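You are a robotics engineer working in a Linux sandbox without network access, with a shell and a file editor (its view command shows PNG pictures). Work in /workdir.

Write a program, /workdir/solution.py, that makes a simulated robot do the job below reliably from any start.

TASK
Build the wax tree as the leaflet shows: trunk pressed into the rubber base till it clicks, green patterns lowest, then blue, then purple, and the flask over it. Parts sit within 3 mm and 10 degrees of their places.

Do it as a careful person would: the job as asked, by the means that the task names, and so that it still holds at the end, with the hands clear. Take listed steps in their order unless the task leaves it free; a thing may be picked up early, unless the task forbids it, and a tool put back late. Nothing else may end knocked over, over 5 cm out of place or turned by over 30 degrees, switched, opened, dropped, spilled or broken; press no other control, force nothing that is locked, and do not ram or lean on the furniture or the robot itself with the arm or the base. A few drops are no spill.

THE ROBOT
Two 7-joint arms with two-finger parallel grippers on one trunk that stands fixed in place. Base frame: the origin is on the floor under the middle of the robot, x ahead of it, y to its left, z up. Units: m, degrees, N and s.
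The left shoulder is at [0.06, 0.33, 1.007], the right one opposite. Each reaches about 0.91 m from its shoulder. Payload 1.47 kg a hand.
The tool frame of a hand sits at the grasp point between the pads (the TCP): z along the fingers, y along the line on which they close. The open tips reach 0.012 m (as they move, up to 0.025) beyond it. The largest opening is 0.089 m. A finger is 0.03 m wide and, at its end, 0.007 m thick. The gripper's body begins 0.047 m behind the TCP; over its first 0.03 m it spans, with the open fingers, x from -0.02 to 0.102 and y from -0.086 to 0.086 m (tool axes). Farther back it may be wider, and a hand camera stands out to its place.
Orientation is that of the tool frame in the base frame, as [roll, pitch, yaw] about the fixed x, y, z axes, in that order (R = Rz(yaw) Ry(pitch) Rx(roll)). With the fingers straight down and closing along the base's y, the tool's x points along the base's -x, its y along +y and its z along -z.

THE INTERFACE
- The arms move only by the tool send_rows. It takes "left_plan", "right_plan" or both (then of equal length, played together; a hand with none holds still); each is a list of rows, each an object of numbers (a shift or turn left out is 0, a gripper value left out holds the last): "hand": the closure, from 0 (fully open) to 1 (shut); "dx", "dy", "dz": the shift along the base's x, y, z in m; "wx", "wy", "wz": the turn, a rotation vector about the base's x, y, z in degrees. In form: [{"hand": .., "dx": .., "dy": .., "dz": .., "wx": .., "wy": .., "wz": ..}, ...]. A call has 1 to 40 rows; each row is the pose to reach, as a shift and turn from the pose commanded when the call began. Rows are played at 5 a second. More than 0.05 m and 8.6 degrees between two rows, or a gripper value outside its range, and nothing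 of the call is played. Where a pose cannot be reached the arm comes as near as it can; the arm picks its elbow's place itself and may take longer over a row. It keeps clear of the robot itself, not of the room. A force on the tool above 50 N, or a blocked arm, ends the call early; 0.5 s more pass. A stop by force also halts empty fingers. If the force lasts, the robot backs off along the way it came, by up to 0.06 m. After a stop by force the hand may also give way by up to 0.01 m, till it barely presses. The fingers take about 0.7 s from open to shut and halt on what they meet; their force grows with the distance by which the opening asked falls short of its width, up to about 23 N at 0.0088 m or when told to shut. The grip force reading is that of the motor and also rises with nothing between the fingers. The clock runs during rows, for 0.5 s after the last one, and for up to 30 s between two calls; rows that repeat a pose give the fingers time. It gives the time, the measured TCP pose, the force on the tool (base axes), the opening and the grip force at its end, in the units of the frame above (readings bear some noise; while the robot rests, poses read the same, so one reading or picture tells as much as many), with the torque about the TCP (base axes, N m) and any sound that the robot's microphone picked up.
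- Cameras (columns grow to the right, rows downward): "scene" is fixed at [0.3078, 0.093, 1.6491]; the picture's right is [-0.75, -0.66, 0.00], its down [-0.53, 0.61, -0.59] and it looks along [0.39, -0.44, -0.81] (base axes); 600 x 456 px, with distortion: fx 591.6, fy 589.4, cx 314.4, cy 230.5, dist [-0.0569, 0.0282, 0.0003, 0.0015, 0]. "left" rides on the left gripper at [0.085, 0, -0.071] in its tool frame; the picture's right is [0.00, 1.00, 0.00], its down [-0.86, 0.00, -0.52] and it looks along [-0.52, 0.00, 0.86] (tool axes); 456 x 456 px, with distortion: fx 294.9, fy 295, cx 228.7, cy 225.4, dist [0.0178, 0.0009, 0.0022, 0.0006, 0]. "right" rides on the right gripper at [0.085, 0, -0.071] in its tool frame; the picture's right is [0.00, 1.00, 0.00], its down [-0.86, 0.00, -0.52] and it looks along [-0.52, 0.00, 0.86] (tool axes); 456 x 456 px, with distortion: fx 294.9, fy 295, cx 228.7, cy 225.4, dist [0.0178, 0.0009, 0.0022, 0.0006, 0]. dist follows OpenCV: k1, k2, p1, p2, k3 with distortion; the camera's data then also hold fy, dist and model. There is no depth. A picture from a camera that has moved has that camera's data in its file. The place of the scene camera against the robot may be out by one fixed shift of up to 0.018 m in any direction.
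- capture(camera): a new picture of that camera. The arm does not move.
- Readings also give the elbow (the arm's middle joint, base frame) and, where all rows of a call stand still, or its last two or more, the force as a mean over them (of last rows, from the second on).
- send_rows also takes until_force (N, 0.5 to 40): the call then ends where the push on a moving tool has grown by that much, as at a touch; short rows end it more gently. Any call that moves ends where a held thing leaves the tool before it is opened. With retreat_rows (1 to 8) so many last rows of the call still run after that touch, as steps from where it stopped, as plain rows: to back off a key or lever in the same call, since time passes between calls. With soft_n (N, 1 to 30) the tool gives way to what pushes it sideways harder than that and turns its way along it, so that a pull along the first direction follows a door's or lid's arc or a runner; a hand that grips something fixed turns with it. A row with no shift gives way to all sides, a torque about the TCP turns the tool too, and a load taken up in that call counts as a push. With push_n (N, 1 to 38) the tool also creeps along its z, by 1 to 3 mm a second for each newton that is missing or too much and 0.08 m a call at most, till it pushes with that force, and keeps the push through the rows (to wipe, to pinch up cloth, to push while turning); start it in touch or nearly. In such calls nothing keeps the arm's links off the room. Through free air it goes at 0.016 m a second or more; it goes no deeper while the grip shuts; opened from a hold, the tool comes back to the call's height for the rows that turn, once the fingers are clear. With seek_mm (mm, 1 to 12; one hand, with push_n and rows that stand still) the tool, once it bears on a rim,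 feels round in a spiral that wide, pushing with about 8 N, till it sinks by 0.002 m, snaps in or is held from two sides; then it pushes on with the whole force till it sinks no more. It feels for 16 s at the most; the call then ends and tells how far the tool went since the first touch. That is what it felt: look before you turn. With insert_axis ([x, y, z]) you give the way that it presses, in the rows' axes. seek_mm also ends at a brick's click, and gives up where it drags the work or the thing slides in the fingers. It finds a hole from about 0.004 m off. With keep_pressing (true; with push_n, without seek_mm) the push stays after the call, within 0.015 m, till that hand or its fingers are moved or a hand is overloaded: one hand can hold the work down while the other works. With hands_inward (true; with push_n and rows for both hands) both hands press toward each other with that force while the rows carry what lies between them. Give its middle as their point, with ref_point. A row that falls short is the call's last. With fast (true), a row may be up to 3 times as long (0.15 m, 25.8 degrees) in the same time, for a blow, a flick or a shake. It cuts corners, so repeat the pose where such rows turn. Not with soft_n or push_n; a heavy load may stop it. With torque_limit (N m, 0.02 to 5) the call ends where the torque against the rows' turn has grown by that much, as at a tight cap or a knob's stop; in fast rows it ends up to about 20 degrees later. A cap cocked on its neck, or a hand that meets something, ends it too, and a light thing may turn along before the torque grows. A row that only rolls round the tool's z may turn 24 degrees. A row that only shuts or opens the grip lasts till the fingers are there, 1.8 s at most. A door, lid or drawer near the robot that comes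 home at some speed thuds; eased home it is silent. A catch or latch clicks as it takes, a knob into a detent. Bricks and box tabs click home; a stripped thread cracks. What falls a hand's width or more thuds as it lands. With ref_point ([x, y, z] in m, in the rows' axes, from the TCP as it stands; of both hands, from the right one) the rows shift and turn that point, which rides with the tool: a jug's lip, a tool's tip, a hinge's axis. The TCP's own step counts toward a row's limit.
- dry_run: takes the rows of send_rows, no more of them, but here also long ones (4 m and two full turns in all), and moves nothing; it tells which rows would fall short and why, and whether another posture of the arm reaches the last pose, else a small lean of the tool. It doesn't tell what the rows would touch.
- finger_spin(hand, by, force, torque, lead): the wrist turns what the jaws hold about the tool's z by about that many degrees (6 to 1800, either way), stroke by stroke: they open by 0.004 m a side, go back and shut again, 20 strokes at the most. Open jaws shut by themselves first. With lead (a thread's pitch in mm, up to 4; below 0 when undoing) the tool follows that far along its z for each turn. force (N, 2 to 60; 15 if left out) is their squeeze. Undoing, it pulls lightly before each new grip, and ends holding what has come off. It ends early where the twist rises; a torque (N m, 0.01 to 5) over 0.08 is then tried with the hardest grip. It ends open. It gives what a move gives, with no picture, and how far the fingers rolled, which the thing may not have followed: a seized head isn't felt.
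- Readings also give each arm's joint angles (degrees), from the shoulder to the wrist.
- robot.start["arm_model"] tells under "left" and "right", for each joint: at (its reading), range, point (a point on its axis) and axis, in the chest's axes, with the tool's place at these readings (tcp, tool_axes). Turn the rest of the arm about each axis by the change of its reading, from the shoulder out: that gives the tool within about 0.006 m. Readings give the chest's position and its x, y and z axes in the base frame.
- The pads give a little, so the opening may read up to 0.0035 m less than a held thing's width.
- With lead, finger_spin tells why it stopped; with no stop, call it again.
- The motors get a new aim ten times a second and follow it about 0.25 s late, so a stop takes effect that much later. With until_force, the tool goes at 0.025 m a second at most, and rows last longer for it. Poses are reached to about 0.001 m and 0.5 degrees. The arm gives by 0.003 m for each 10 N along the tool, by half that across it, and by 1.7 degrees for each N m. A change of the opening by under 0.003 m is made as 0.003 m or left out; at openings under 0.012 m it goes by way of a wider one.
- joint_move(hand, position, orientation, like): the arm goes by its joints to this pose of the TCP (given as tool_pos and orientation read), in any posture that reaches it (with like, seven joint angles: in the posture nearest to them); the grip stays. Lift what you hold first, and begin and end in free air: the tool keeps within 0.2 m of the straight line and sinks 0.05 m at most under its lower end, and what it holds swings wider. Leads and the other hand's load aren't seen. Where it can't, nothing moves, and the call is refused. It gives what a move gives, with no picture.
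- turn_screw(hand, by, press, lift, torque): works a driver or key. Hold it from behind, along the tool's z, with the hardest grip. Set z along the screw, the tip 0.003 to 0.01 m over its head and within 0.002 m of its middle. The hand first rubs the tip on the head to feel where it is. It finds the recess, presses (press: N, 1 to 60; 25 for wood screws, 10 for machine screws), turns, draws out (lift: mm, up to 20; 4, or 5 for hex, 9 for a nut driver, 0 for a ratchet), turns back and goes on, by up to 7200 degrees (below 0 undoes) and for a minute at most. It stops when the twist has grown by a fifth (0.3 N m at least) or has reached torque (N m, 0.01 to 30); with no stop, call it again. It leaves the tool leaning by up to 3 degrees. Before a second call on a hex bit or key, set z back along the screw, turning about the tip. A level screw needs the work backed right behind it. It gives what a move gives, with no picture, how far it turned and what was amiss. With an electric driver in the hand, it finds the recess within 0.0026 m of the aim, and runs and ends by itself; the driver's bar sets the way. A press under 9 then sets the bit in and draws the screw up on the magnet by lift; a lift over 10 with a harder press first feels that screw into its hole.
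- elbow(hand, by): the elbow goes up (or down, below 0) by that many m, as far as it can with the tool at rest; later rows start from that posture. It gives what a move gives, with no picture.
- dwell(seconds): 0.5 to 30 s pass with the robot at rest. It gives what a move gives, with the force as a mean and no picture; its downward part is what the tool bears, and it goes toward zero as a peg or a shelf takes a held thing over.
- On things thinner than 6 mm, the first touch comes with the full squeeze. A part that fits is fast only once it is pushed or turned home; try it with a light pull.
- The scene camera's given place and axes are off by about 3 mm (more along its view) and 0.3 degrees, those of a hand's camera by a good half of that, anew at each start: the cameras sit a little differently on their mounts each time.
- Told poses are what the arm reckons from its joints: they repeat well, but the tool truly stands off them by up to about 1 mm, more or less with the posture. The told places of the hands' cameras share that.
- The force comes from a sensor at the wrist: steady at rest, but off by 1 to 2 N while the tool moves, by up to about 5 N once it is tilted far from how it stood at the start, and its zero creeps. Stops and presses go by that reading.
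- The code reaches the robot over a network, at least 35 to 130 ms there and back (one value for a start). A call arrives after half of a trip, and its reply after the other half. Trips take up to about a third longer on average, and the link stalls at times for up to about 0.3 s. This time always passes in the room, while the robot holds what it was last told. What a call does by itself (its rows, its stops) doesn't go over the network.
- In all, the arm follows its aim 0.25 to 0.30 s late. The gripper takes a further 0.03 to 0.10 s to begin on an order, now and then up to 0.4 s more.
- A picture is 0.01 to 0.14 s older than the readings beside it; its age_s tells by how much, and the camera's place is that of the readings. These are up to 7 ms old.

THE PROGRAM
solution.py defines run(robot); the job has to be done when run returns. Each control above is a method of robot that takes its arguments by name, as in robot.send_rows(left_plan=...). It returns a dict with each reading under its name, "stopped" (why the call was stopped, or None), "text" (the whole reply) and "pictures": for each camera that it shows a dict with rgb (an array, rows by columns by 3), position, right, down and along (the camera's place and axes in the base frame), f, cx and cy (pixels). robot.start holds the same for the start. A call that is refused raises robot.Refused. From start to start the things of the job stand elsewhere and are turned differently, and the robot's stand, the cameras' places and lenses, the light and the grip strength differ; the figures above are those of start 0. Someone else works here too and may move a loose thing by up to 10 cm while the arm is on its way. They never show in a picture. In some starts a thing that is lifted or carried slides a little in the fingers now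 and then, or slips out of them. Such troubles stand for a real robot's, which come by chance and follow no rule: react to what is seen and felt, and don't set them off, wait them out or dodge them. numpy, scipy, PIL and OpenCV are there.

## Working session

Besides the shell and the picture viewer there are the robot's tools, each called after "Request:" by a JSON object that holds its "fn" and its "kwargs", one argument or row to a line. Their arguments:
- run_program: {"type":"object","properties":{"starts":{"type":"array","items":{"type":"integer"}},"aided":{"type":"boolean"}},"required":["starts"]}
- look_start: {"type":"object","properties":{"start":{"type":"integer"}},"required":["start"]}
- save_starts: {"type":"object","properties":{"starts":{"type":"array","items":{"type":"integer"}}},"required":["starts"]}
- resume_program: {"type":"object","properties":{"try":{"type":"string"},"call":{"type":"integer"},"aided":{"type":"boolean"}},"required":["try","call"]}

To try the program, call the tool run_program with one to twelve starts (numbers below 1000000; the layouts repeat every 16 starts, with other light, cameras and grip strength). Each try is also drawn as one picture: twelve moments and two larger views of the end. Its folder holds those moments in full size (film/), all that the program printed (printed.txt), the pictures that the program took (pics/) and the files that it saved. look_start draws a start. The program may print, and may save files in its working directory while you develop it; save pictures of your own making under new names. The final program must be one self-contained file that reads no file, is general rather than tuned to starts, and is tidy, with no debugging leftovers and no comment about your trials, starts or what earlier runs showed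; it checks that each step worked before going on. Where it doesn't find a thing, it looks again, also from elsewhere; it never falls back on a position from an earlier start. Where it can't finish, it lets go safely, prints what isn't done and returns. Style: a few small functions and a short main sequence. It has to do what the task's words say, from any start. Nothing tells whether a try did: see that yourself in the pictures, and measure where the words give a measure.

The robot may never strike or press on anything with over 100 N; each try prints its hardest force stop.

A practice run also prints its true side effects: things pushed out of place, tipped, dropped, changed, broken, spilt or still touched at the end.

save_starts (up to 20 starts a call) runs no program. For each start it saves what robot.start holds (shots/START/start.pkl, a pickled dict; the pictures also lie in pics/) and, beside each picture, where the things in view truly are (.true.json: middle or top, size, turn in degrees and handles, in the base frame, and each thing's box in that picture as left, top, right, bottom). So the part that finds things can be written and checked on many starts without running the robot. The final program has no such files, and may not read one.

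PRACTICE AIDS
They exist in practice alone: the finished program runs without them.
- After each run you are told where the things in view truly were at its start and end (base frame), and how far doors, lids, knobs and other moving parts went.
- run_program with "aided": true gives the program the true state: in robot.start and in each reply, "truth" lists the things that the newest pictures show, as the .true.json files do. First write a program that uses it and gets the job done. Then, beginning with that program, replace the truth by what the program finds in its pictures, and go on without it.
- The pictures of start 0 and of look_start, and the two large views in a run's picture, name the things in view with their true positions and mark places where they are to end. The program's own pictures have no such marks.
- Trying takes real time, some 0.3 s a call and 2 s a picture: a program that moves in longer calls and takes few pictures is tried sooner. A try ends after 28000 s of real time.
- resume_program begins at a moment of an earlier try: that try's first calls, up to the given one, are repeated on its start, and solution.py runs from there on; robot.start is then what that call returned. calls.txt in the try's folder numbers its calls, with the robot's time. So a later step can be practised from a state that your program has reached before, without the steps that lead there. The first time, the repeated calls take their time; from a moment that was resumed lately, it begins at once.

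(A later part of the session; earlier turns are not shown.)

View /workdir/v/sc1.png

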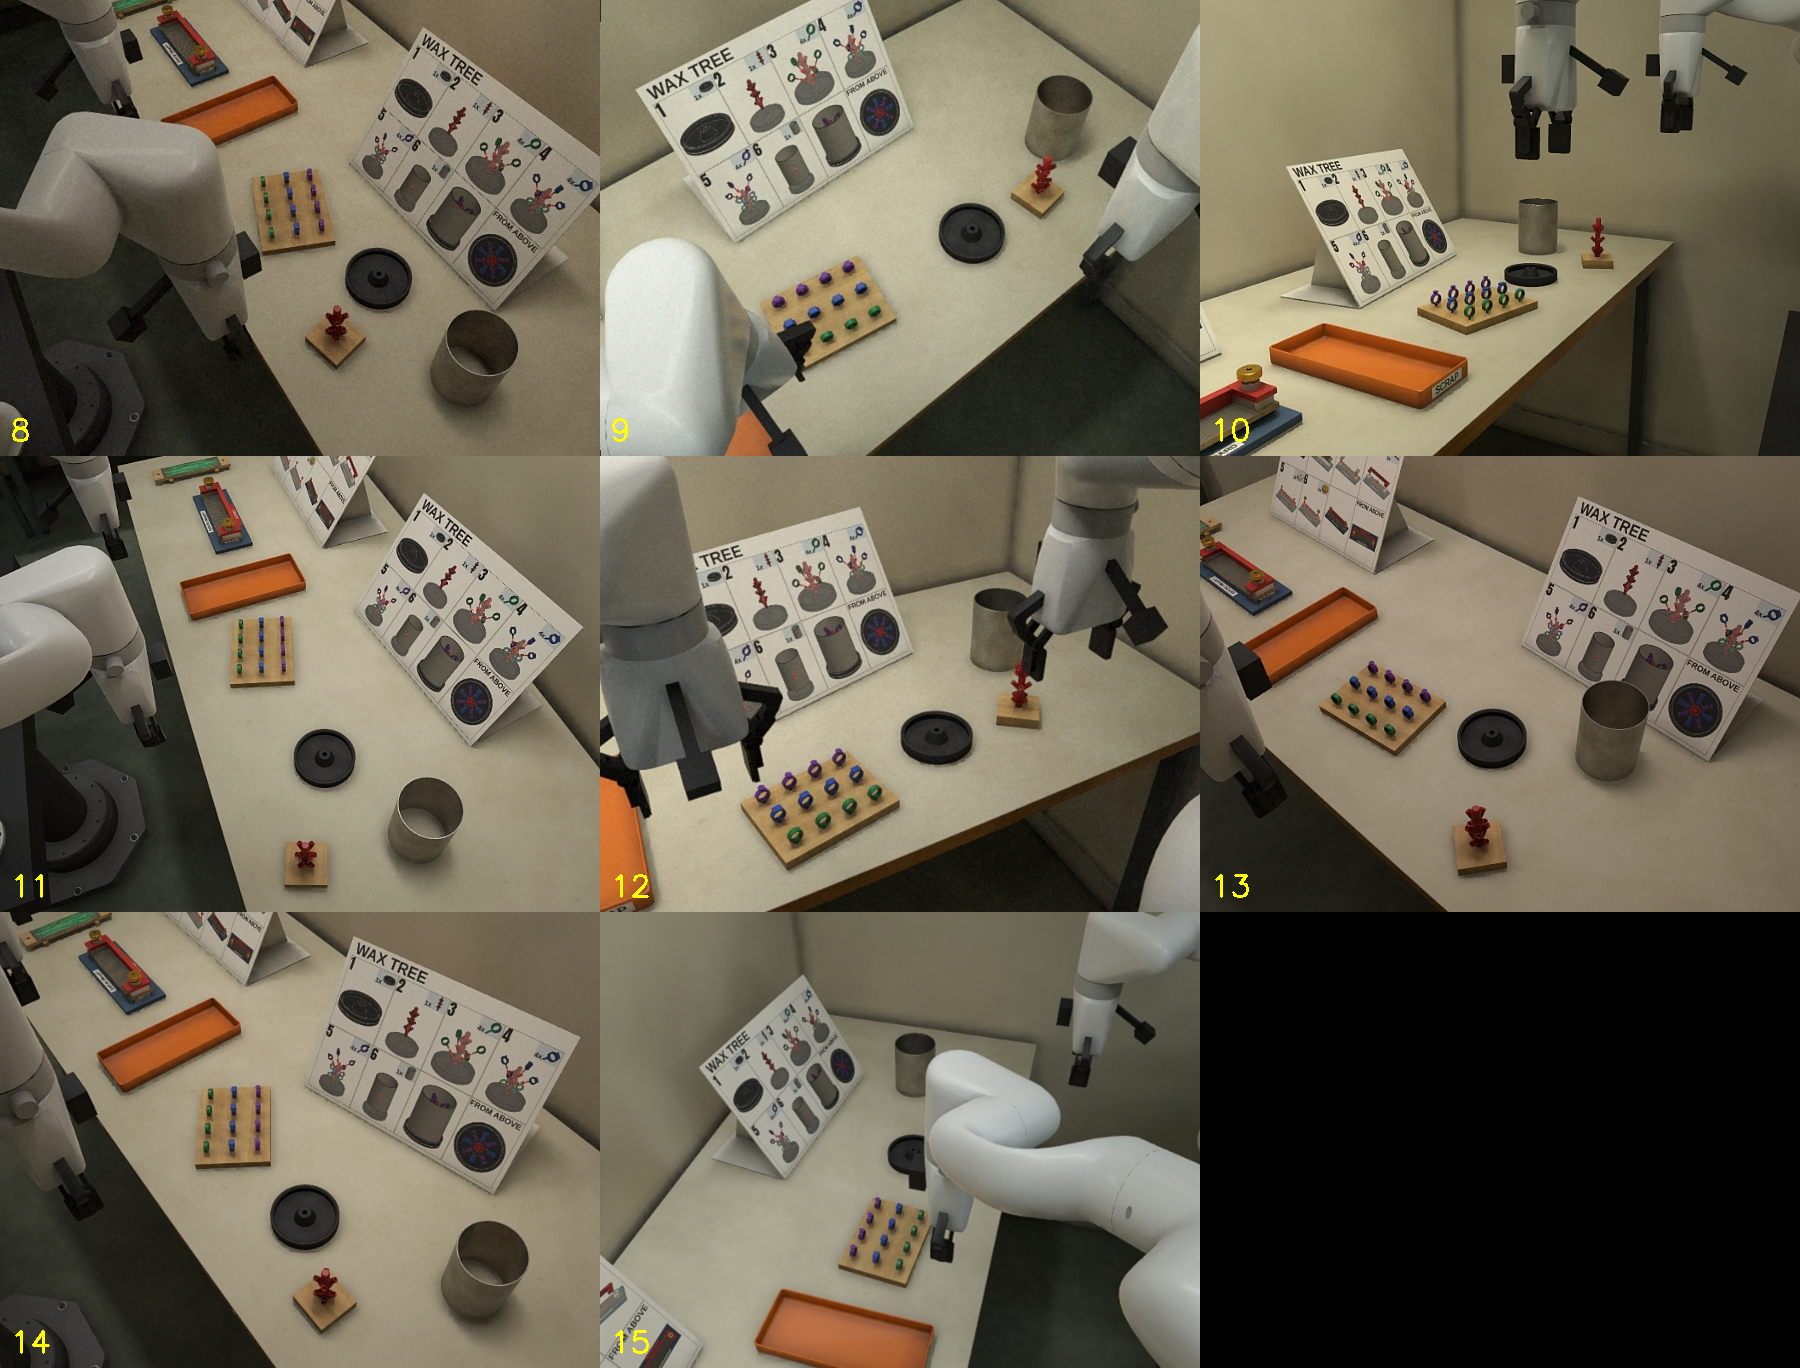

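```bash
mkdir -p /workdir/dev; cd /workdir/dev; cat > lib0.py <<'E'
import numpy as np, cv2, pickle, json
from scipy.spatial.transform import Rotation as Rot
np.set_printoptions(precision=4, suppress=True, linewidth=160)
def unit(v):
    v=np.asarray(v,float); return v/np.linalg.norm(v)
def Rz(d): return Rot.from_euler('z',d,degrees=True).as_matrix()
def Ry(d): return Rot.from_euler('y',d,degrees=True).as_matrix()
def Rx(d): return Rot.from_euler('x',d,degrees=True).as_matrix()
DOWN=np.diag([-1.,1,-1])
def ori(yaw,lean=0):
    "yaw 0: camera toward robot; lean>0: fingers point away from camera side"
    return Rz(yaw)@Ry(-lean)@DOWN
CAM=np.array([0.085,0,-0.071]); LOOK=unit([-0.516,0,0.857])
class Arm:
    def __init__(s,robot,side):
        s.robot=robot; s.side=side; s.n=0; s.take(robot.start); s.cp,s.cR=s.p.copy(),s.R.copy()
    def take(s,r):
        s.r=r; k=s.side
        s.p=np.array(r[k+'_tool_pos']); s.R=Rot.from_euler('xyz',r[k+'_orientation'],degrees=True).as_matrix()
        s.f=np.array(r[k+'_force']); s.m=np.array(r[k+'_moment']); s.w=r[k+'_gripper_width']; s.q=np.array(r[k+'_joint angles'])
        return r
    def rows(s,rows,**kw):
        r=s.take(s.robot.send_rows(**{s.side+'_plan':rows},**kw))
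        return r
    def go(s,p=None,R=None,hand=None,step=0.04,turn=8,hold=1,**kw):
        p=s.cp if p is None else np.array(p,float); R=s.cR if R is None else R
        d=p-s.cp; w=Rot.from_matrix(R@s.cR.T).as_rotvec(degrees=True)
        n=int(max(1,np.ceil(np.linalg.norm(d)/step),np.ceil(np.linalg.norm(w)/turn))); n=min(n,40-hold)
        rows=[]
        for t in list(np.arange(1,n+1)/n)+[1]*hold:
            row=dict(zip(['dx','dy','dz','wx','wy','wz'],map(float,np.r_[d*t,w*t])))
            if hand is not None: row['hand']=float(hand)
            rows.append(row)
        r=s.rows(rows,**kw)
        s.cp,s.cR=p.copy(),R.copy()
        if r['stopped'] or kw or np.linalg.norm(s.p-p)>0.003:
            print('stopped:',r['stopped'],'short',s.p-p); s.cp,s.cR=s.p.copy(),s.R.copy()
        return r
    def view(s,target,R,dist):
        return s.go(np.array(target)-R@(CAM+LOOK*dist),R)
    def snap(s,name,cam=None):
        r=s.robot.capture(camera=cam or s.side)
        pickle.dump(r,open(name+'.pkl','wb')); return r
def truth(r,name):
    T=r['truth']; T=T['things'] if isinstance(T,dict) else T
    return [t for t in T if name in t['name']]
E
cat > t1.py <<'E'
def run(robot):
    A=Arm(robot,'right')
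    print(robot.start['truth'])
    tr=np.array(truth(robot.start,'sprue trunk')[0]['centre']); b=np.array(truth(robot.start,'sprue base')[0]['centre'])
    r=A.go([0.55,-0.4,1.08],ori(0,-15)); print(r['text']); print(r.keys(), r['pictures'].keys())
    r=A.snap('over'); print(r['text'],r.keys())
    A.view([0.97,-0.3,0.85],ori(0,30),0.27); A.snap('leaf')
    A.go([0.55,-0.4,1.0],ori(0,0))
    A.view(b,ori(0,-30),0.19); A.snap('base0')
    A.view(b,ori(0,0),0.17); A.snap('base1')
    A.view(b,ori(0,30),0.19); A.snap('base2')
    A.go([0.6,-0.5,0.98],ori(0,0))
    A.view(tr+[0,0,0.05],ori(0,-30),0.15); A.snap('tr0')
    A.view(tr+[0,0,0.04],ori(0,0),0.165); A.snap('tr1')
    A.view(tr+[0,0,0.02],ori(0,15),0.18); A.snap('tr2')
    A.view(tr+[0,0,0.02],ori(0,40),0.16); A.snap('tr3')
    A.view(tr+[0,0,0.02],ori(-22,40),0.16); A.snap('tr4')
    A.view(tr+[0,0,0.02],ori(-45,40),0.16); A.snap('tr5')
    A.view(tr+[0,0,0.02],ori(-45,15),0.18); A.snap('tr6')
    A.go([0.55,-0.4,1.0],ori(0,0))
    P=np.mean([t['centre'] for t in truth(robot.start,'wax band')],0)
    A.view(P,ori(33,0),0.18); A.snap('p0')
    A.view(P,ori(33,35),0.18); A.snap('p1')
    A.go(A.cp+[0,0,0.1])
    P=np.mean([t['centre'] for t in truth(robot.start,'wax signet')],0)
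    A.view(P,ori(33,-30),0.18); A.snap('p2')
    A.view(P,ori(100,10),0.2); A.snap('p3')
    A.go(A.cp+[0,0,0.1])
    A.go([0.55,-0.4,1.0],ori(0,0))
    for h in [0.25,0.5,0.7,0.8,0.9,1]:
        A.go(hand=h,hold=3); print(h,A.w,A.r['right_grasp_force'],A.p)
    A.snap('shut')
    print(robot.dry_run(right_plan=[dict(dx=0.2),dict(dx=0.3)]))
E
cat lib0.py t1.py > ../solution.py
```

```text
(no output)
```

Request:
{"fn": "run_program", "kwargs": {
  "starts": [0],
  "aided": true
}}

```text
start 0: the program ran to its end; ended at 54 s after 46 calls; force stops 0; side effects: none; picture: runs/002_start0/film.png
truly, at the start (base frame, m): rubber sprue base middle [0.668, -0.398, 0.752], turned -84.0 degrees; wax band pattern middle [0.593, -0.167, 0.763], turned -57.0 degrees; wax band pattern middle [0.616, -0.202, 0.763], turned -57.0 degrees; wax band pattern middle [0.639, -0.238, 0.763], turned -57.0 degrees; wax band pattern middle [0.661, -0.273, 0.763], turned -57.0 degrees; wax signet pattern middle [0.632, -0.142, 0.764], turned -57.0 degrees; wax signet pattern middle [0.655, -0.177, 0.764], turned -57.0 degrees; wax signet pattern middle [0.677, -0.213, 0.764], turned -57.0 degrees; wax signet pattern middle [0.7, -0.248, 0.764], turned -57.0 degrees; wax bezel pattern middle [0.671, -0.117, 0.766], turned -57.0 degrees; wax bezel pattern middle [0.694, -0.153, 0.766], turned -57.0 degrees; wax bezel pattern middle [0.716, -0.188, 0.766], turned -57.0 degrees; wax bezel pattern middle [0.739, -0.223, 0.766], turned -57.0 degrees; casting flask middle [0.838, -0.587, 0.805], turned -115.0 degrees; wax sprue trunk middle [0.643, -0.614, 0.801], turned -89.0 degrees; trunk holder middle [0.643, -0.614, 0.75], turned -89.0 degrees
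truly, at the end (base frame, m): rubber sprue base middle [0.668, -0.398, 0.752], turned -84.0 degrees; wax band pattern middle [0.593, -0.167, 0.763], turned -57.0 degrees; wax band pattern middle [0.616, -0.202, 0.763], turned -57.0 degrees; wax band pattern middle [0.639, -0.238, 0.763], turned -57.0 degrees; wax band pattern middle [0.661, -0.273, 0.763], turned -57.0 degrees; wax signet pattern middle [0.632, -0.142, 0.764], turned -57.0 degrees; wax signet pattern middle [0.655, -0.177, 0.764], turned -57.0 degrees; wax signet pattern middle [0.677, -0.213, 0.764], turned -57.0 degrees; wax signet pattern middle [0.7, -0.248, 0.764], turned -57.0 degrees; wax bezel pattern middle [0.671, -0.117, 0.766], turned -57.0 degrees; wax bezel pattern middle [0.694, -0.153, 0.766], turned -57.0 degrees; wax bezel pattern middle [0.716, -0.188, 0.766], turned -57.0 degrees; wax bezel pattern middle [0.739, -0.223, 0.766], turned -57.0 degrees; casting flask middle [0.838, -0.587, 0.805], turned -115.0 degrees; wax sprue trunk middle [0.643, -0.614, 0.801], turned -89.0 degrees; trunk holder middle [0.643, -0.614, 0.75], turned -89.0 degrees
oulder); short by 0.014 m and 0.0 degrees; no clear posture reaches the last pose from here)', 'truth': [{'name': 'rubber sprue base', 'centre': [0.668, -0.398, 0.752], 'size': [0.116, 0.116, 0.025], 'yaw': -84.0, 'tilt': 0, 'foot_top_z': [0.74, 0.765]}, {'name': 'wax band pattern', 'centre': [0.593, -0.167, 0.763], 'size': [0.021, 0.008, 0.034], 'yaw': -57.0, 'tilt': 0, 'foot_top_z': [0.746, 0.78]}, {'name': 'wax band pattern', 'centre': [0.616, -0.202, 0.763], 'size': [0.021, 0.008, 0.034], 'yaw': -57.0, 'tilt': 0, 'foot_top_z': [0.746, 0.78]}, {'name': 'wax band pattern', 'centre': [0.639, -0.238, 0.763], 'size': [0.021, 0.008, 0.034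], 'yaw': -57.0, 'tilt': 0, 'foot_top_z': [0.746, 0.78]}, {'name': 'wax band pattern', 'centre': [0.661, -0.273, 0.763], 'size': [0.021, 0.008, 0.034], 'yaw': -57.0, 'tilt': 0, 'foot_top_z': [0.746, 0.78]}, {'name': 'wax signet pattern', 'centre': [0.632, -0.142, 0.764], 'size': [0.021, 0.01, 0.037], 'yaw': -57.0, 'tilt': 0, 'foot_top_z': [0.746, 0.783]}, {'name': 'wax signet pattern', 'centre': [0.655, -0.177, 0.764], 'size': [0.021, 0.01, 0.037], 'yaw': -57.0, 'tilt': 0, 'foot_top_z': [0.746, 0.783]}, {'name': 'wax signet pattern', 'centre': [0.677, -0.213, 0.764], 'size': [0.021, 0.01, 0.037], 'yaw': -57.0, 'tilt': 0, 'foot_top_z': [0.746, 0.783]}, {'name': 'wax signet pattern', 'centre': [0.7, -0.248, 0.764], 'size': [0.021, 0.01, 0.037], 'yaw': -57.0, 'tilt': 0, 'foot_top_z': [0.746, 0.783]}, {'name': 'wax bezel pattern', 'centre': [0.671, -0.117, 0.766], 'size': [0.021, 0.01, 0.04], 'yaw': -57.0, 'tilt': 0, 'foot_top_z': [0.746, 0.785]}, {'name': 'wax bezel pattern', 'centre': [0.694, -0.153, 0.766], 'size': [0.021, 0.01, 0.04], 'yaw': -57.0, 'tilt': 0, 'foot_top_z': [0.746, 0.785]}, {'name': 'wax bezel pattern', 'centre': [0.716, -0.188, 0.766], 'size': [0.021, 0.01, 0.04], 'yaw': -57.0, 'tilt': 0, 'foot_top_z': [0.746, 0.785]}, {'name': 'wax bezel pattern', 'centre': [0.739, -0.223, 0.766], 'size': [0.021, 0.01, 0.04], 'yaw': -57.0, 'tilt': 0, 'foot_top_z': [0.746, 0.785]}, {'name': 'casting flask', 'centre': [0.838, -0.587, 0.805], 'size': [0.102, 0.102, 0.13], 'yaw': -115.0, 'tilt': 0, 'foot_top_z': [0.74, 0.87]}, {'name': 'wax sprue trunk', 'centre': [0.643, -0.614, 0.801], 'size': [0.036, 0.036, 0.108], 'yaw': -89.0, 'tilt': 0, 'foot_top_z': [0.747, 0.855]}, {'name': 'trunk holder', 'centre': [0.643, -0.614, 0.75], 'size': [0.07, 0.07, 0.02], 'yaw': -89.0, 'tilt':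 0, 'foot_top_z': [0.74, 0.76]}], 'pictures': {}}
```

```bash
cd /workdir; ls runs/002_start0 runs/002_start0/pics | head -120 | tr '\n' ' '; cut -c1-600 runs/002_start0/printed.txt | head -90; head -20 runs/002_start0/calls.txt | cut -c1-200
```

```text
runs/002_start0: base0.pkl base1.pkl base2.pkl calls.txt film film.png leaf.pkl over.pkl p0.pkl p1.pkl p2.pkl p3.pkl pics printed.txt shut.pkl solution.py tr0.pkl tr1.pkl tr2.pkl tr3.pkl tr4.pkl tr5.pkl tr6.pkl  runs/002_start0/pics: 000_left.json 000_left.png 000_right.json 000_right.png 000_scene.json 000_scene.png 002_right.json 002_right.png 004_right.json 004_right.png 008_right.json 008_right.png 010_right.json 010_right.png 013_right.json 013_right.png 016_right.json 016_right.png 018_right.json 018_right.png 021_right.json 021_right.png 023_right.json 023_right.png 025_right.json 025_right.png 027_right.json 027_right.png 030_right.json 030_right.png 033_right.json 033_right.png 036_right.json 036_right.png 039_right.json 039_right.png 042_right.json 042_right.png 053_right.json 053_right.png [{'name': 'rubber sprue base', 'centre': [0.668, -0.398, 0.752], 'size': [0.116, 0.116, 0.025], 'yaw': -84.0, 'tilt': 0, 'foot_top_z': [0.74, 0.765]}, {'name': 'wax band pattern', 'centre': [0.593, -0.167, 0.763], 'size': [0.021, 0.008, 0.034], 'yaw': -57.0, 'tilt': 0, 'foot_top_z': [0.746, 0.78]}, {'name': 'wax band pattern', 'centre': [0.616, -0.202, 0.763], 'size': [0.021, 0.008, 0.034], 'yaw': -57.0, 'tilt': 0, 'foot_top_z': [0.746, 0.78]}, {'name': 'wax band pattern', 'centre': [0.639, -0.238, 0.763], 'size': [0.021, 0.008, 0.034], 'yaw': -57.0, 'tilt': 0, 'foot_top_z': [0.746, 0.78]}, {'
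clock: 1.9
left_tool_pos: [0.389, 0.0466, 1.0617]
left_orientation: [180.0, 0.0, 179.9]
left_force: [0.4, 0.4, -0.1]
left_moment: [-0.06, 0.04, 0.0]
left_gripper_width: 0.0889
left_grasp_force: 0.1
left_joint angles: [32.7, -8.8, 7.4, 110.9, 1.1, 77.9, -140.3]
left_elbow: [0.062, 0.321, 1.305]
right_tool_pos: [0.5503, -0.4, 1.0797]
right_orientation: [179.8, -14.9, -180.0]
right_force: [0.0, -0.2, -0.4]
right_moment: [0.02, 0.01, 0.01]
right_gripper_width: 0.0889
right_grasp_force: 0.1
right_joint angles: [-142.2, -31.6, 112.4, 72.5, 22.9, 107.4, 154.6]
right_elbow: [0.225, -0.264, 1.246]
right joints allow a turn about the tool's z of: [40.0, -340.0]
chest position: [-0.0001, 0.0002, 1.0071]
chest axes: [[1.0, 0.0001, 0.0], [-0.0001, 1.0, 0.0], [0.0, 0.0, 1.0]]
dict_keys(['stopped', 'text', 'clock', 'left_tool_pos', 'left_orientation', 'left_force', 'left_moment', 'left_gripper_width', 'left_grasp_force', 'left_joint angles', 'left_elbow', 'right_tool_pos', 'right_orientation', 'right_force', 'right_moment', 'right_gripper_width', 'right_grasp_force', 'right_joint angles', 'right_elbow', "right joints allow a turn about the tool's z of", 'chest position', 'chest axes', 'truth', 'pictures']) dict_keys([])
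taken dict_keys(['stopped', 'text', 'taken', 'truth', 'pictures'])
stopped: None short [-0.0367 -0.0006  0.035 ]
stopped: None short [-0.0391  0.0576  0.0409]
stopped: None short [-0.0179 -0.0123  0.0149]
0.25 0.0669 0.0 [ 0.5495 -0.3994  1.0001]
0.5 0.0449 0.1 [ 0.5495 -0.3994  1.0001]
0.7 0.0268 0.1 [ 0.5495 -0.3994  1.0001]
0.8 0.018 0.1 [ 0.5495 -0.3994  1.0001]
0.9 0.0099 0.1 [ 0.5495 -0.3994  1.0001]
1 0.0 18.8 [ 0.5495 -0.3994  1.0001]
{'stopped': None, 'text': 'right hand would fall short: row 1, 2 (row 1: joint 1 at its end (1 is at the shoulder); short by 0.014 m and 0.0 degrees; no clear posture reaches the last pose from here)', 'right hand would fall short': 'row 1, 2 (row 1: joint 1 at its end (1 is at the shoulder); short by 0.014 m and 0.0 degrees; no clear posture reaches the last pose from here)', 'truth': [{'name': 'rubber sprue base', 'centre': [0.668, -0.398, 0.752], 'size': [0.116, 0.116, 0.025], 'yaw': -84.0, 'tilt': 0, 'foot_top_z': [0.74, 0.765]}, {'name': 'wax band pattern', 'centre': [0.593, -0.167, 0.763
1 1.9 s send_rows
2 1.9 s capture
3 4.7 s send_rows
4 4.8 s capture
5 7.4 s send_rows
6 9.2 s send_rows
7 9.3 s capture
8 10.9 s send_rows
9 11.0 s capture
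10 12.6 s send_rows
11 12.7 s capture
12 14.5 s send_rows
13 16.0 s send_rows
14 16.1 s capture
15 17.5 s send_rows
16 17.6 s capture
17 18.9 s send_rows
18 19.0 s capture
19 20.6 s send_rows
20 20.8 s capture
```

```bash
cd /workdir; cat > dev/mont.py <<'E'
import sys,pickle,cv2,numpy as np
# usage: mont.py out cols scale dir names...
out,cols,sc,d=sys.argv[1],int(sys.argv[2]),float(sys.argv[3]),sys.argv[4]
ims=[]
for n in sys.argv[5:]:
    crop=None
    if ':' in n: n,c=n.split(':'); crop=list(map(int,c.split(',')))
    if n.endswith('.png'): a=cv2.imread(f'{d}/{n}')
    else:
        r=pickle.load(open(f'{d}/{n}.pkl','rb')); a=list(r['pictures'].values())[0]['rgb'][:,:,::-1].copy()
    if crop: a=a[crop[1]:crop[3],crop[0]:crop[2]]
    a=cv2.resize(a,None,fx=sc,fy=sc,interpolation=cv2.INTER_CUBIC)
    a=(255*(a/255.)**0.75).astype(np.uint8)
    cv2.putText(a,n,(5,18),0,0.6,(0,255,255),1); ims.append(a)
H=max(a.shape[0] for a in ims); W=max(a.shape[1] for a in ims)
ims=[cv2.copyMakeBorder(a,0,H-a.shape[0],0,W-a.shape[1],0) for a in ims]
while len(ims)%cols: ims.append(ims[0]*0)
cv2.imwrite(out,np.vstack([np.hstack(ims[i:i+cols]) for i in range(0,len(ims),cols)]))
E
python3 dev/mont.py v/m.png 4 1 runs/002_start0 over leaf base0 base1 base2 tr0 tr1 tr2 tr3 tr4 tr5 tr6 p0 p1 p2 shut
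```

```text
(no output)
```

View /workdir/v/m.png

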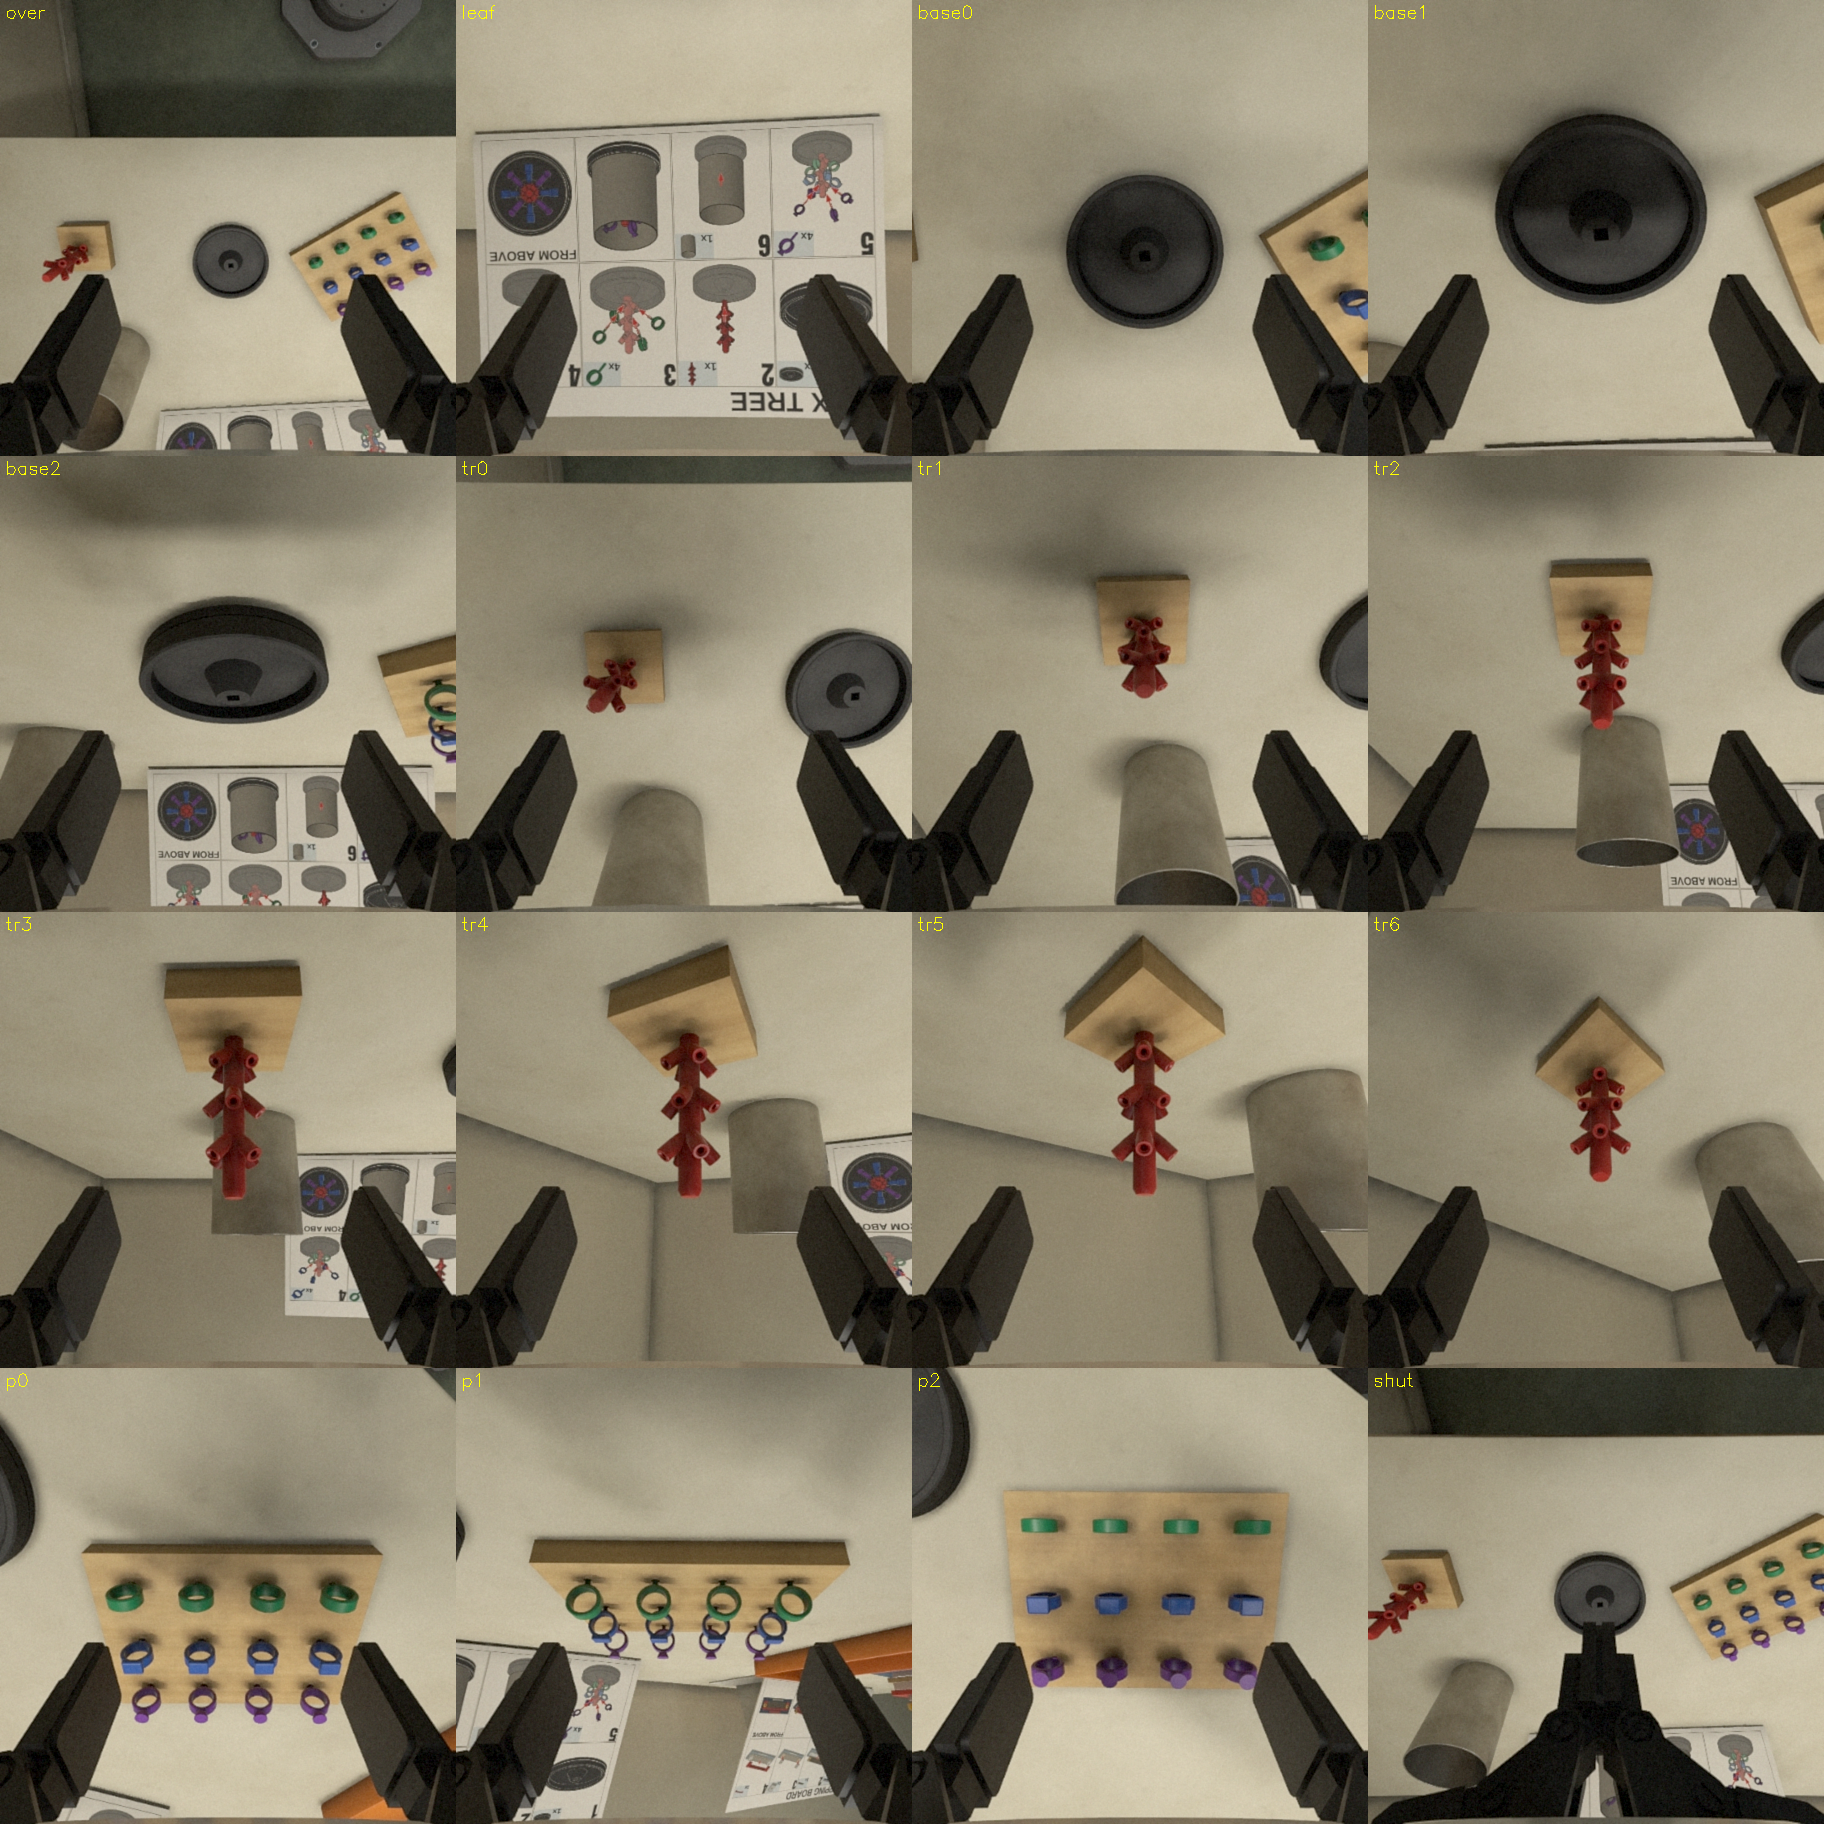

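```bash
cd /workdir; python3 dev/mont.py v/m.png 4 5 runs/002_start0 tr3:190,110,280,295 tr4:190,110,280,295 tr5:190,110,280,295 tr6:190,110,280,295;  python3 dev/mont.py v/m2.png 2 5 runs/002_start0 p1:170,195,300,300 p0:165,205,295,365 base1:170,170,300,310 p2:165,140,295,330
```

```text
(no output)
```

View /workdir/v/m.png

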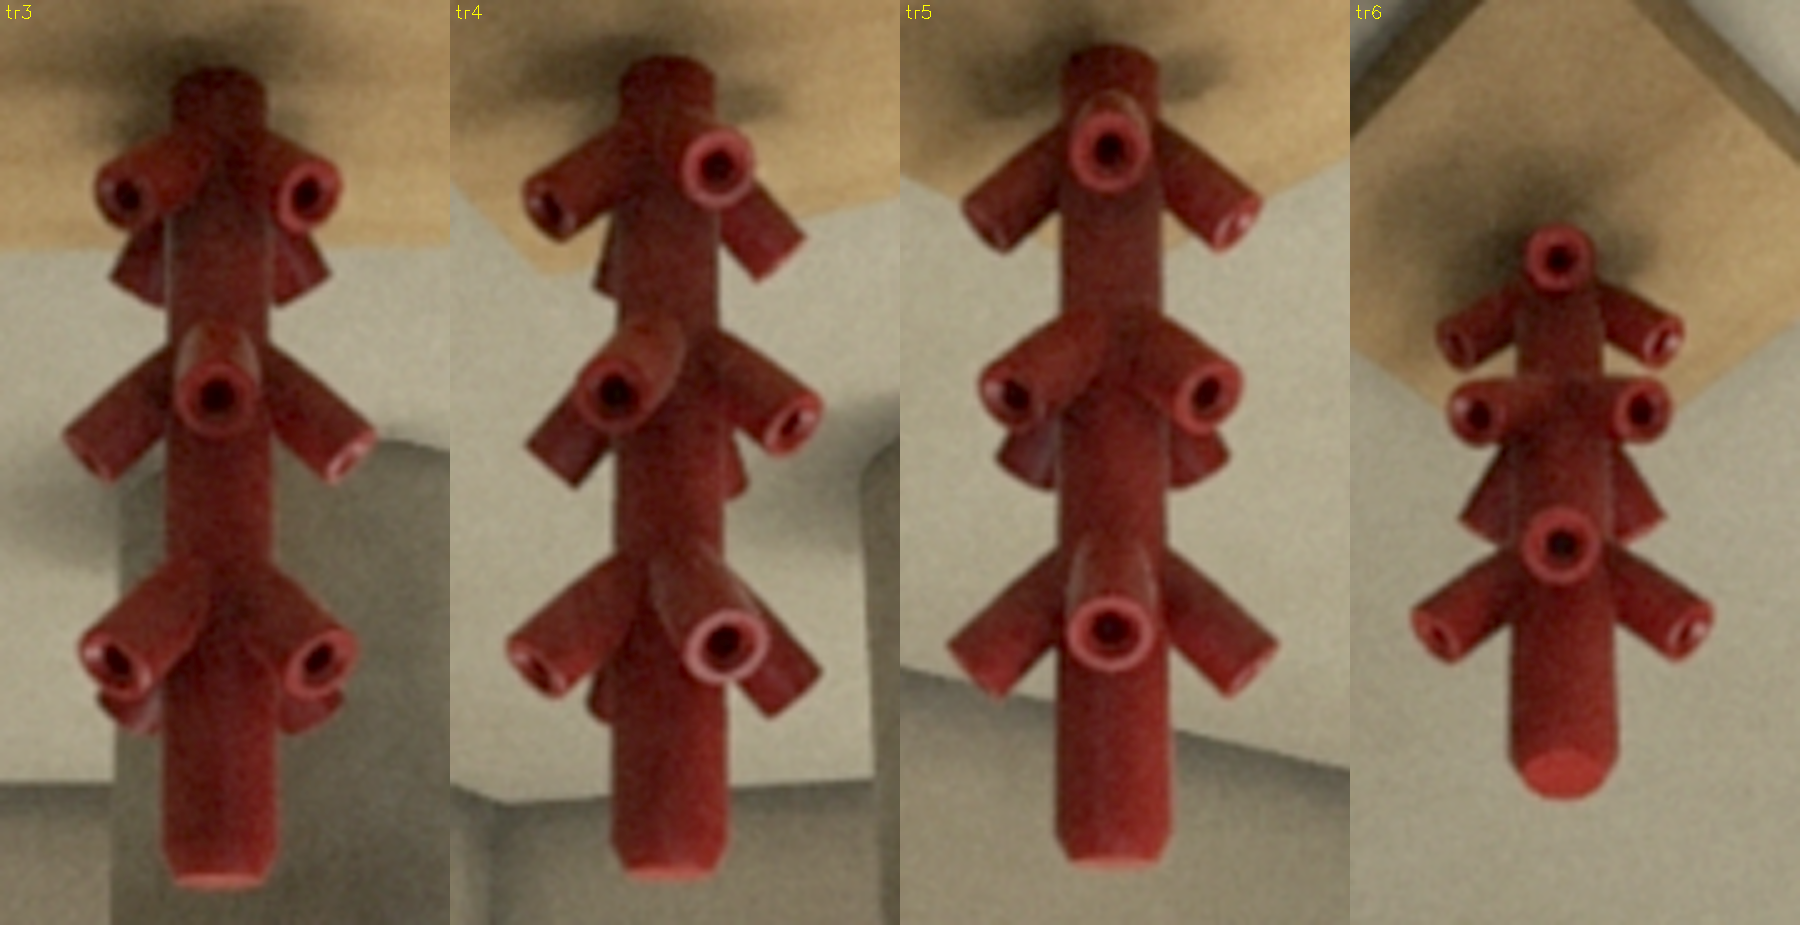

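View /workdir/v/m2.png

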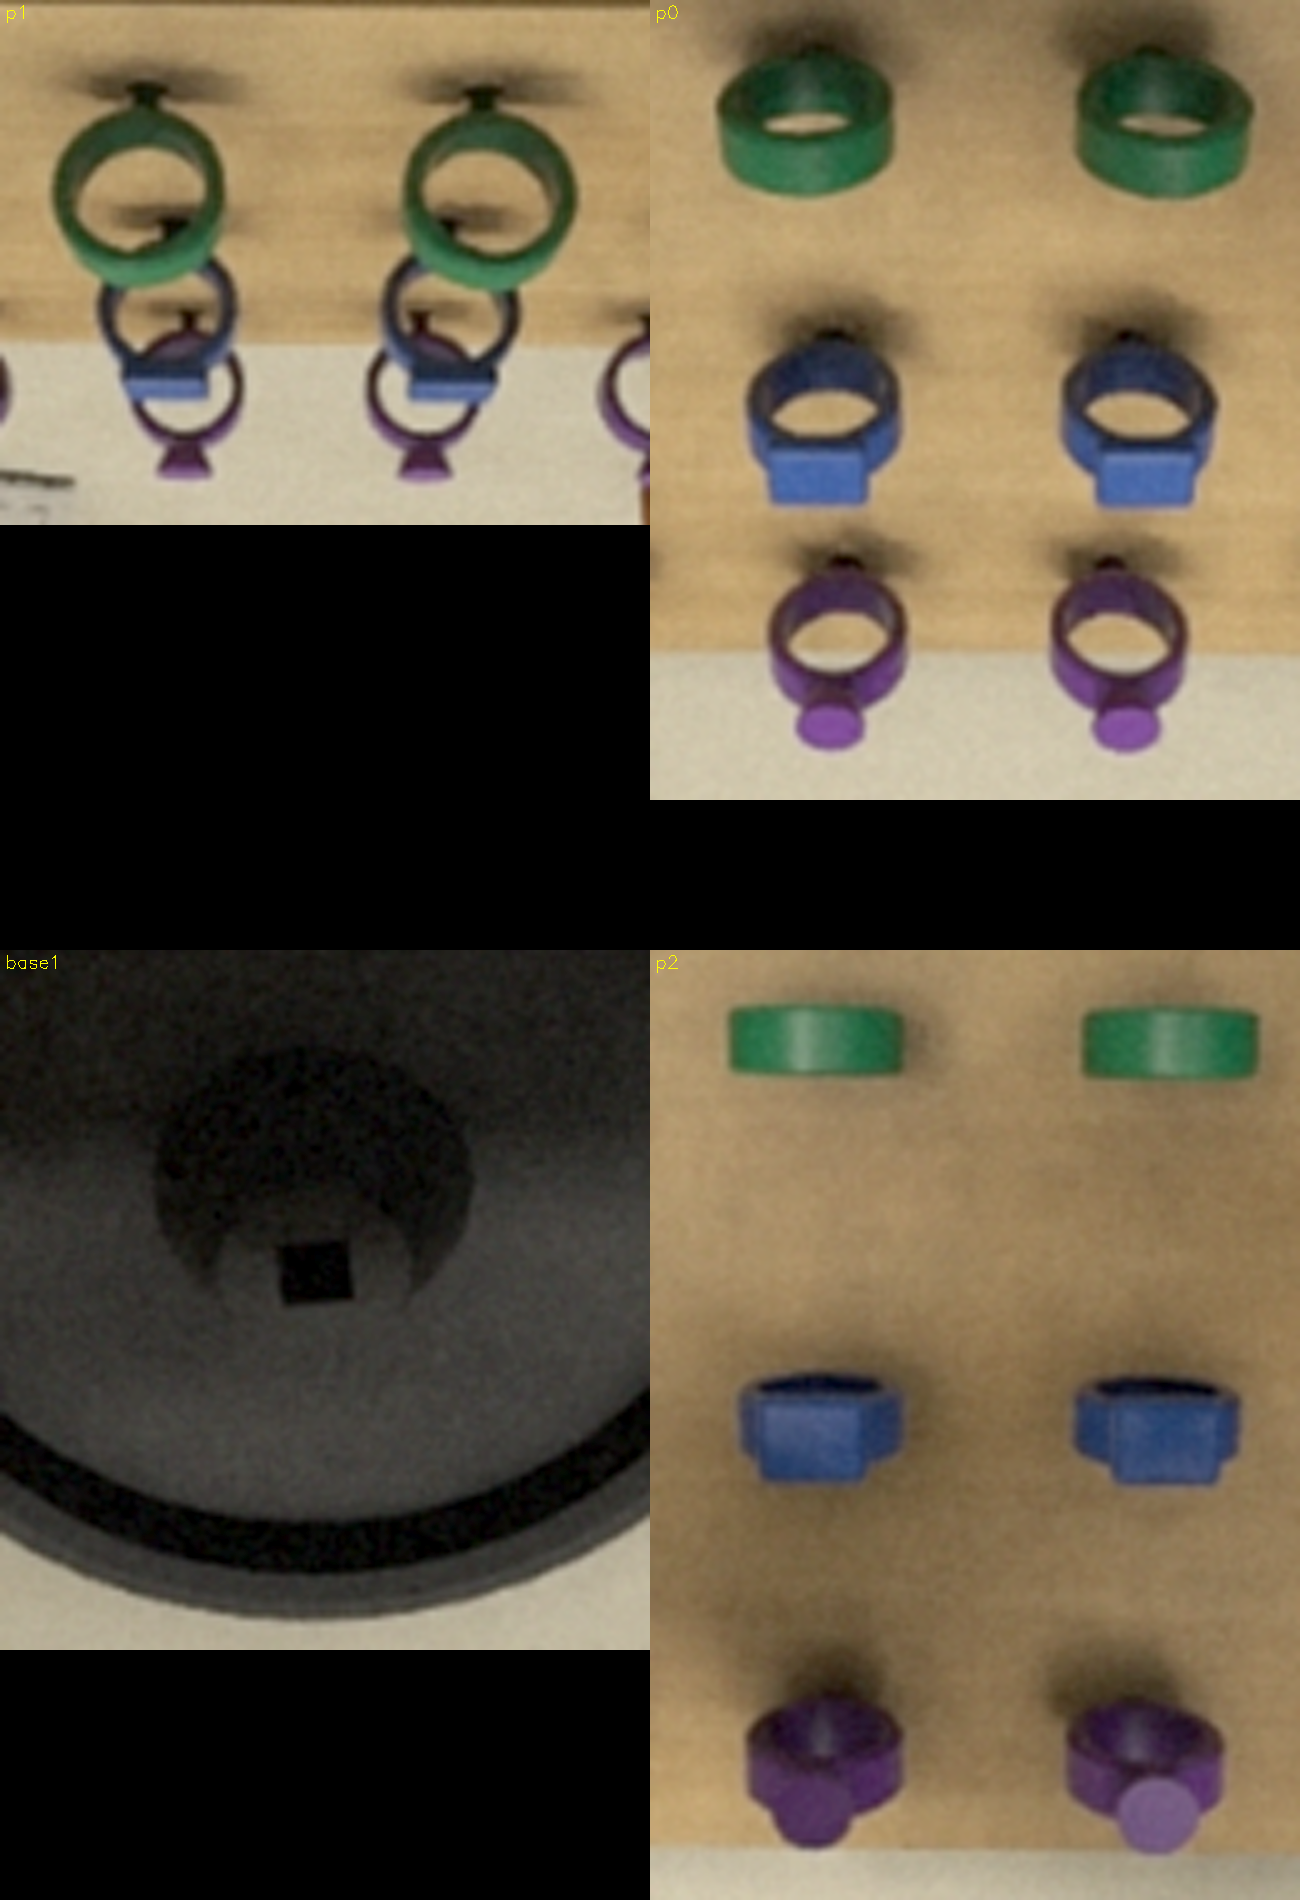

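```bash
cd /workdir/dev; cat > cam.py <<'E'
import numpy as np, cv2, pickle
from scipy.optimize import least_squares
from scipy.spatial.transform import Rotation as Rot
np.set_printoptions(precision=4, suppress=True, linewidth=160)
class Cam:
    def __init__(s,p):
        s.rgb=p['rgb']; s.o=np.array(p['position'],float)
        M=np.array([p['right'],p['down'],p['along']],float); u,_,v=np.linalg.svd(M); s.M=u@v
        s.K=np.array([[p['f'],0,p['cx']],[0,p.get('fy',p['f']),p['cy']],[0,0,1.]]); s.d=np.array(p.get('dist',np.zeros(5)),float)
    def proj(s,P):
        P=np.asarray(P,float); q=(P-s.o)@s.M.T; x=q[...,0]/q[...,2]; y=q[...,1]/q[...,2]
        k1,k2,p1,p2,k3=s.d; r=x*x+y*y; g=1+r*(k1+r*(k2+r*k3))
        return np.stack([(x*g+2*p1*x*y+p2*(r+2*x*x))*s.K[0,0]+s.K[0,2],(y*g+p1*(r+2*y*y)+2*p2*x*y)*s.K[1,1]+s.K[1,2]],-1)
    def ray(s,uv):
        uv=np.asarray(uv,float); n=cv2.undistortPoints(uv.reshape(-1,1,2),s.K,s.d).reshape(-1,2)
        d=np.c_[n,np.ones(len(n))]@s.M; d/=np.linalg.norm(d,axis=1)[:,None]
        return d.reshape(uv.shape[:-1]+(3,))
    def at(s,uv,z):
        d=s.ray(uv); return s.o+d*((z-s.o[2])/d[...,2:])
def load(f,c=None):
    r=pickle.load(open(f,'rb')); P=r['pictures']; return Cam(P[c] if c else list(P.values())[0])
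E
cat > fit_trunk.py <<'E'
from cam import *
D='../runs/002_start0/'
C={n:load(D+n+'.pkl') for n in ['tr1','tr2','tr3','tr4','tr5','tr6']}
# (view, tier, azimuth rel to 181, px in montage)
obs=[('tr3',0,45,125,197),('tr3',0,-45,309,195),('tr3',1,0,217,398),('tr3',2,45,116,661),('tr3',2,-45,320,661),
('tr4',0,45,549,210),('tr4',0,-45,717,168),('tr4',1,0,614,393),('tr4',1,-90,794,424),('tr4',2,-45,725,645),('tr4',2,45,537,667),
('tr5',0,-45,1109,151),('tr5',1,0,1012,396),('tr5',1,-90,1211,393),('tr5',2,-45,1110,631),
('tr6',0,-45,1559,259),('tr6',1,0,1476,414),('tr6',1,-90,1642,411),('tr6',2,-45,1561,545),('tr6',2,45,1437,635),('tr6',2,-135,1690,633),('tr6',0,45,1457,344),('tr6',0,-135,1663,342)]
def res(x):
    o=[]
    for n,t,a,u,v in obs:
        k=int(n[2])-3; uv=np.array([(u-450*k+.5)/5-.5+190,(v+.5)/5-.5+110])
        an=np.radians(x[2]+a); P=[x[0]+x[3]*np.cos(an),x[1]+x[3]*np.sin(an),x[4+t]]
        o+=list(C[n].proj(P)-uv)
    return o
s=least_squares(res,[.643,-.614,181,.015,.78,.81,.83],x_scale=[1,1,1000,1,1,1,1]); print(s.x*1000,np.std(s.fun))
def circ(c,ax,r,n=32):
    ax=np.array(ax,float); u=np.cross(ax,[0.3,0.9,0.1]); u/=np.linalg.norm(u); v=np.cross(ax,u); t=np.arange(n)*2*np.pi/n
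    return c+r*(np.outer(np.cos(t),u)+np.outer(np.sin(t),v))
def sd(poly,X):
    h=cv2.convexHull(poly.astype(np.float32),returnPoints=False)[:,0]; p=poly[h]; e=np.roll(p,-1,0)-p; n=np.c_[e[:,1],-e[:,0]]; n/=np.linalg.norm(n,axis=1)[:,None]+1e-12
    return (X@n.T-(n*p).sum(1)).max(1)
def parts(x):
    cx,cy,yaw,rm,z0,z1,z2,el,rs,rt,top,bot=x/1000; yaw*=1000; el=np.radians(el*1000); c=np.array([cx,cy,0]); Z=np.array([0,0,1.])
    L=[np.vstack([circ(c+Z*bot,Z,rt),circ(c+Z*(top-.003),Z,rt),circ(c+Z*top,Z,rt-.0015)])]
    for t,z in enumerate([z0,z1,z2]):
        for k in range(4):
            a=np.radians(yaw+90*k+45*(t!=1)); e=np.array([np.cos(a),np.sin(a),0]); ax=e*np.cos(el)+Z*np.sin(el); m=c+e*rm+Z*z
            L.append(np.vstack([circ(m,ax,rs),circ(m-ax*.017,ax,rs)]))
    return L
x0=np.r_[s.x[:2]*1000,s.x[2],s.x[3:]*1000,40,4,6,855,760]
data=[]
for n,c in C.items():
    P=c.proj(np.vstack(parts(x0))); lo=P.min(0).astype(int)-6; hi=P.max(0).astype(int)+7
    X=np.stack(np.meshgrid(np.arange(lo[0],hi[0]),np.arange(lo[1],hi[1])),-1); sh=X.shape[:2]; X=X.reshape(-1,2)
    d=np.min([sd(c.proj(p),X) for p in parts(x0)],0).reshape(sh)
    g=c.rgb[lo[1]:hi[1],lo[0]:hi[0],1].astype(float)
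    def fill(m): return cv2.GaussianBlur(g*m,(0,0),2)/(cv2.GaussianBlur(m*1.,(0,0),2)+1e-9)
    fg,bg=fill(d<-2),fill(d>2.5); m=((abs(d)<2.5)&(bg-fg>30)).ravel()
    data.append((c,X[m],((bg-g)/(bg-fg+1e-9)).ravel()[m]))
def res2(y):
    L=parts(y[:12]); o=[]
    for i,(c,X,a) in enumerate(data):
        d=np.min([sd(c.proj(p)+y[12+2*i:14+2*i],X) for p in L],0); o.append(1/(1+np.exp(d/0.4))-a)
    return np.concatenate(o+[y[12:]*0.5])
s=least_squares(res2,np.r_[x0,np.zeros(12)],loss='soft_l1',f_scale=.2,diff_step=None); print(s.x,np.std(s.fun))
E
python3 fit_trunk.py
```

```text
[   643.2985   -611.3403 181838.7358     14.5041    780.1965    806.873     833.9152] 0.4806391104967903
[ 644.1147 -612.1431  181.4067   14.8516  779.8431  806.7934  833.8007   43.9183    4.1039    5.9671  853.8176  758.8314    0.4268   -2.6693    0.8625
   -1.4145    0.5929    0.5939    0.9335   -0.3013   -0.1519   -1.0407   -0.4921   -1.3571] 0.10587001284455255
```

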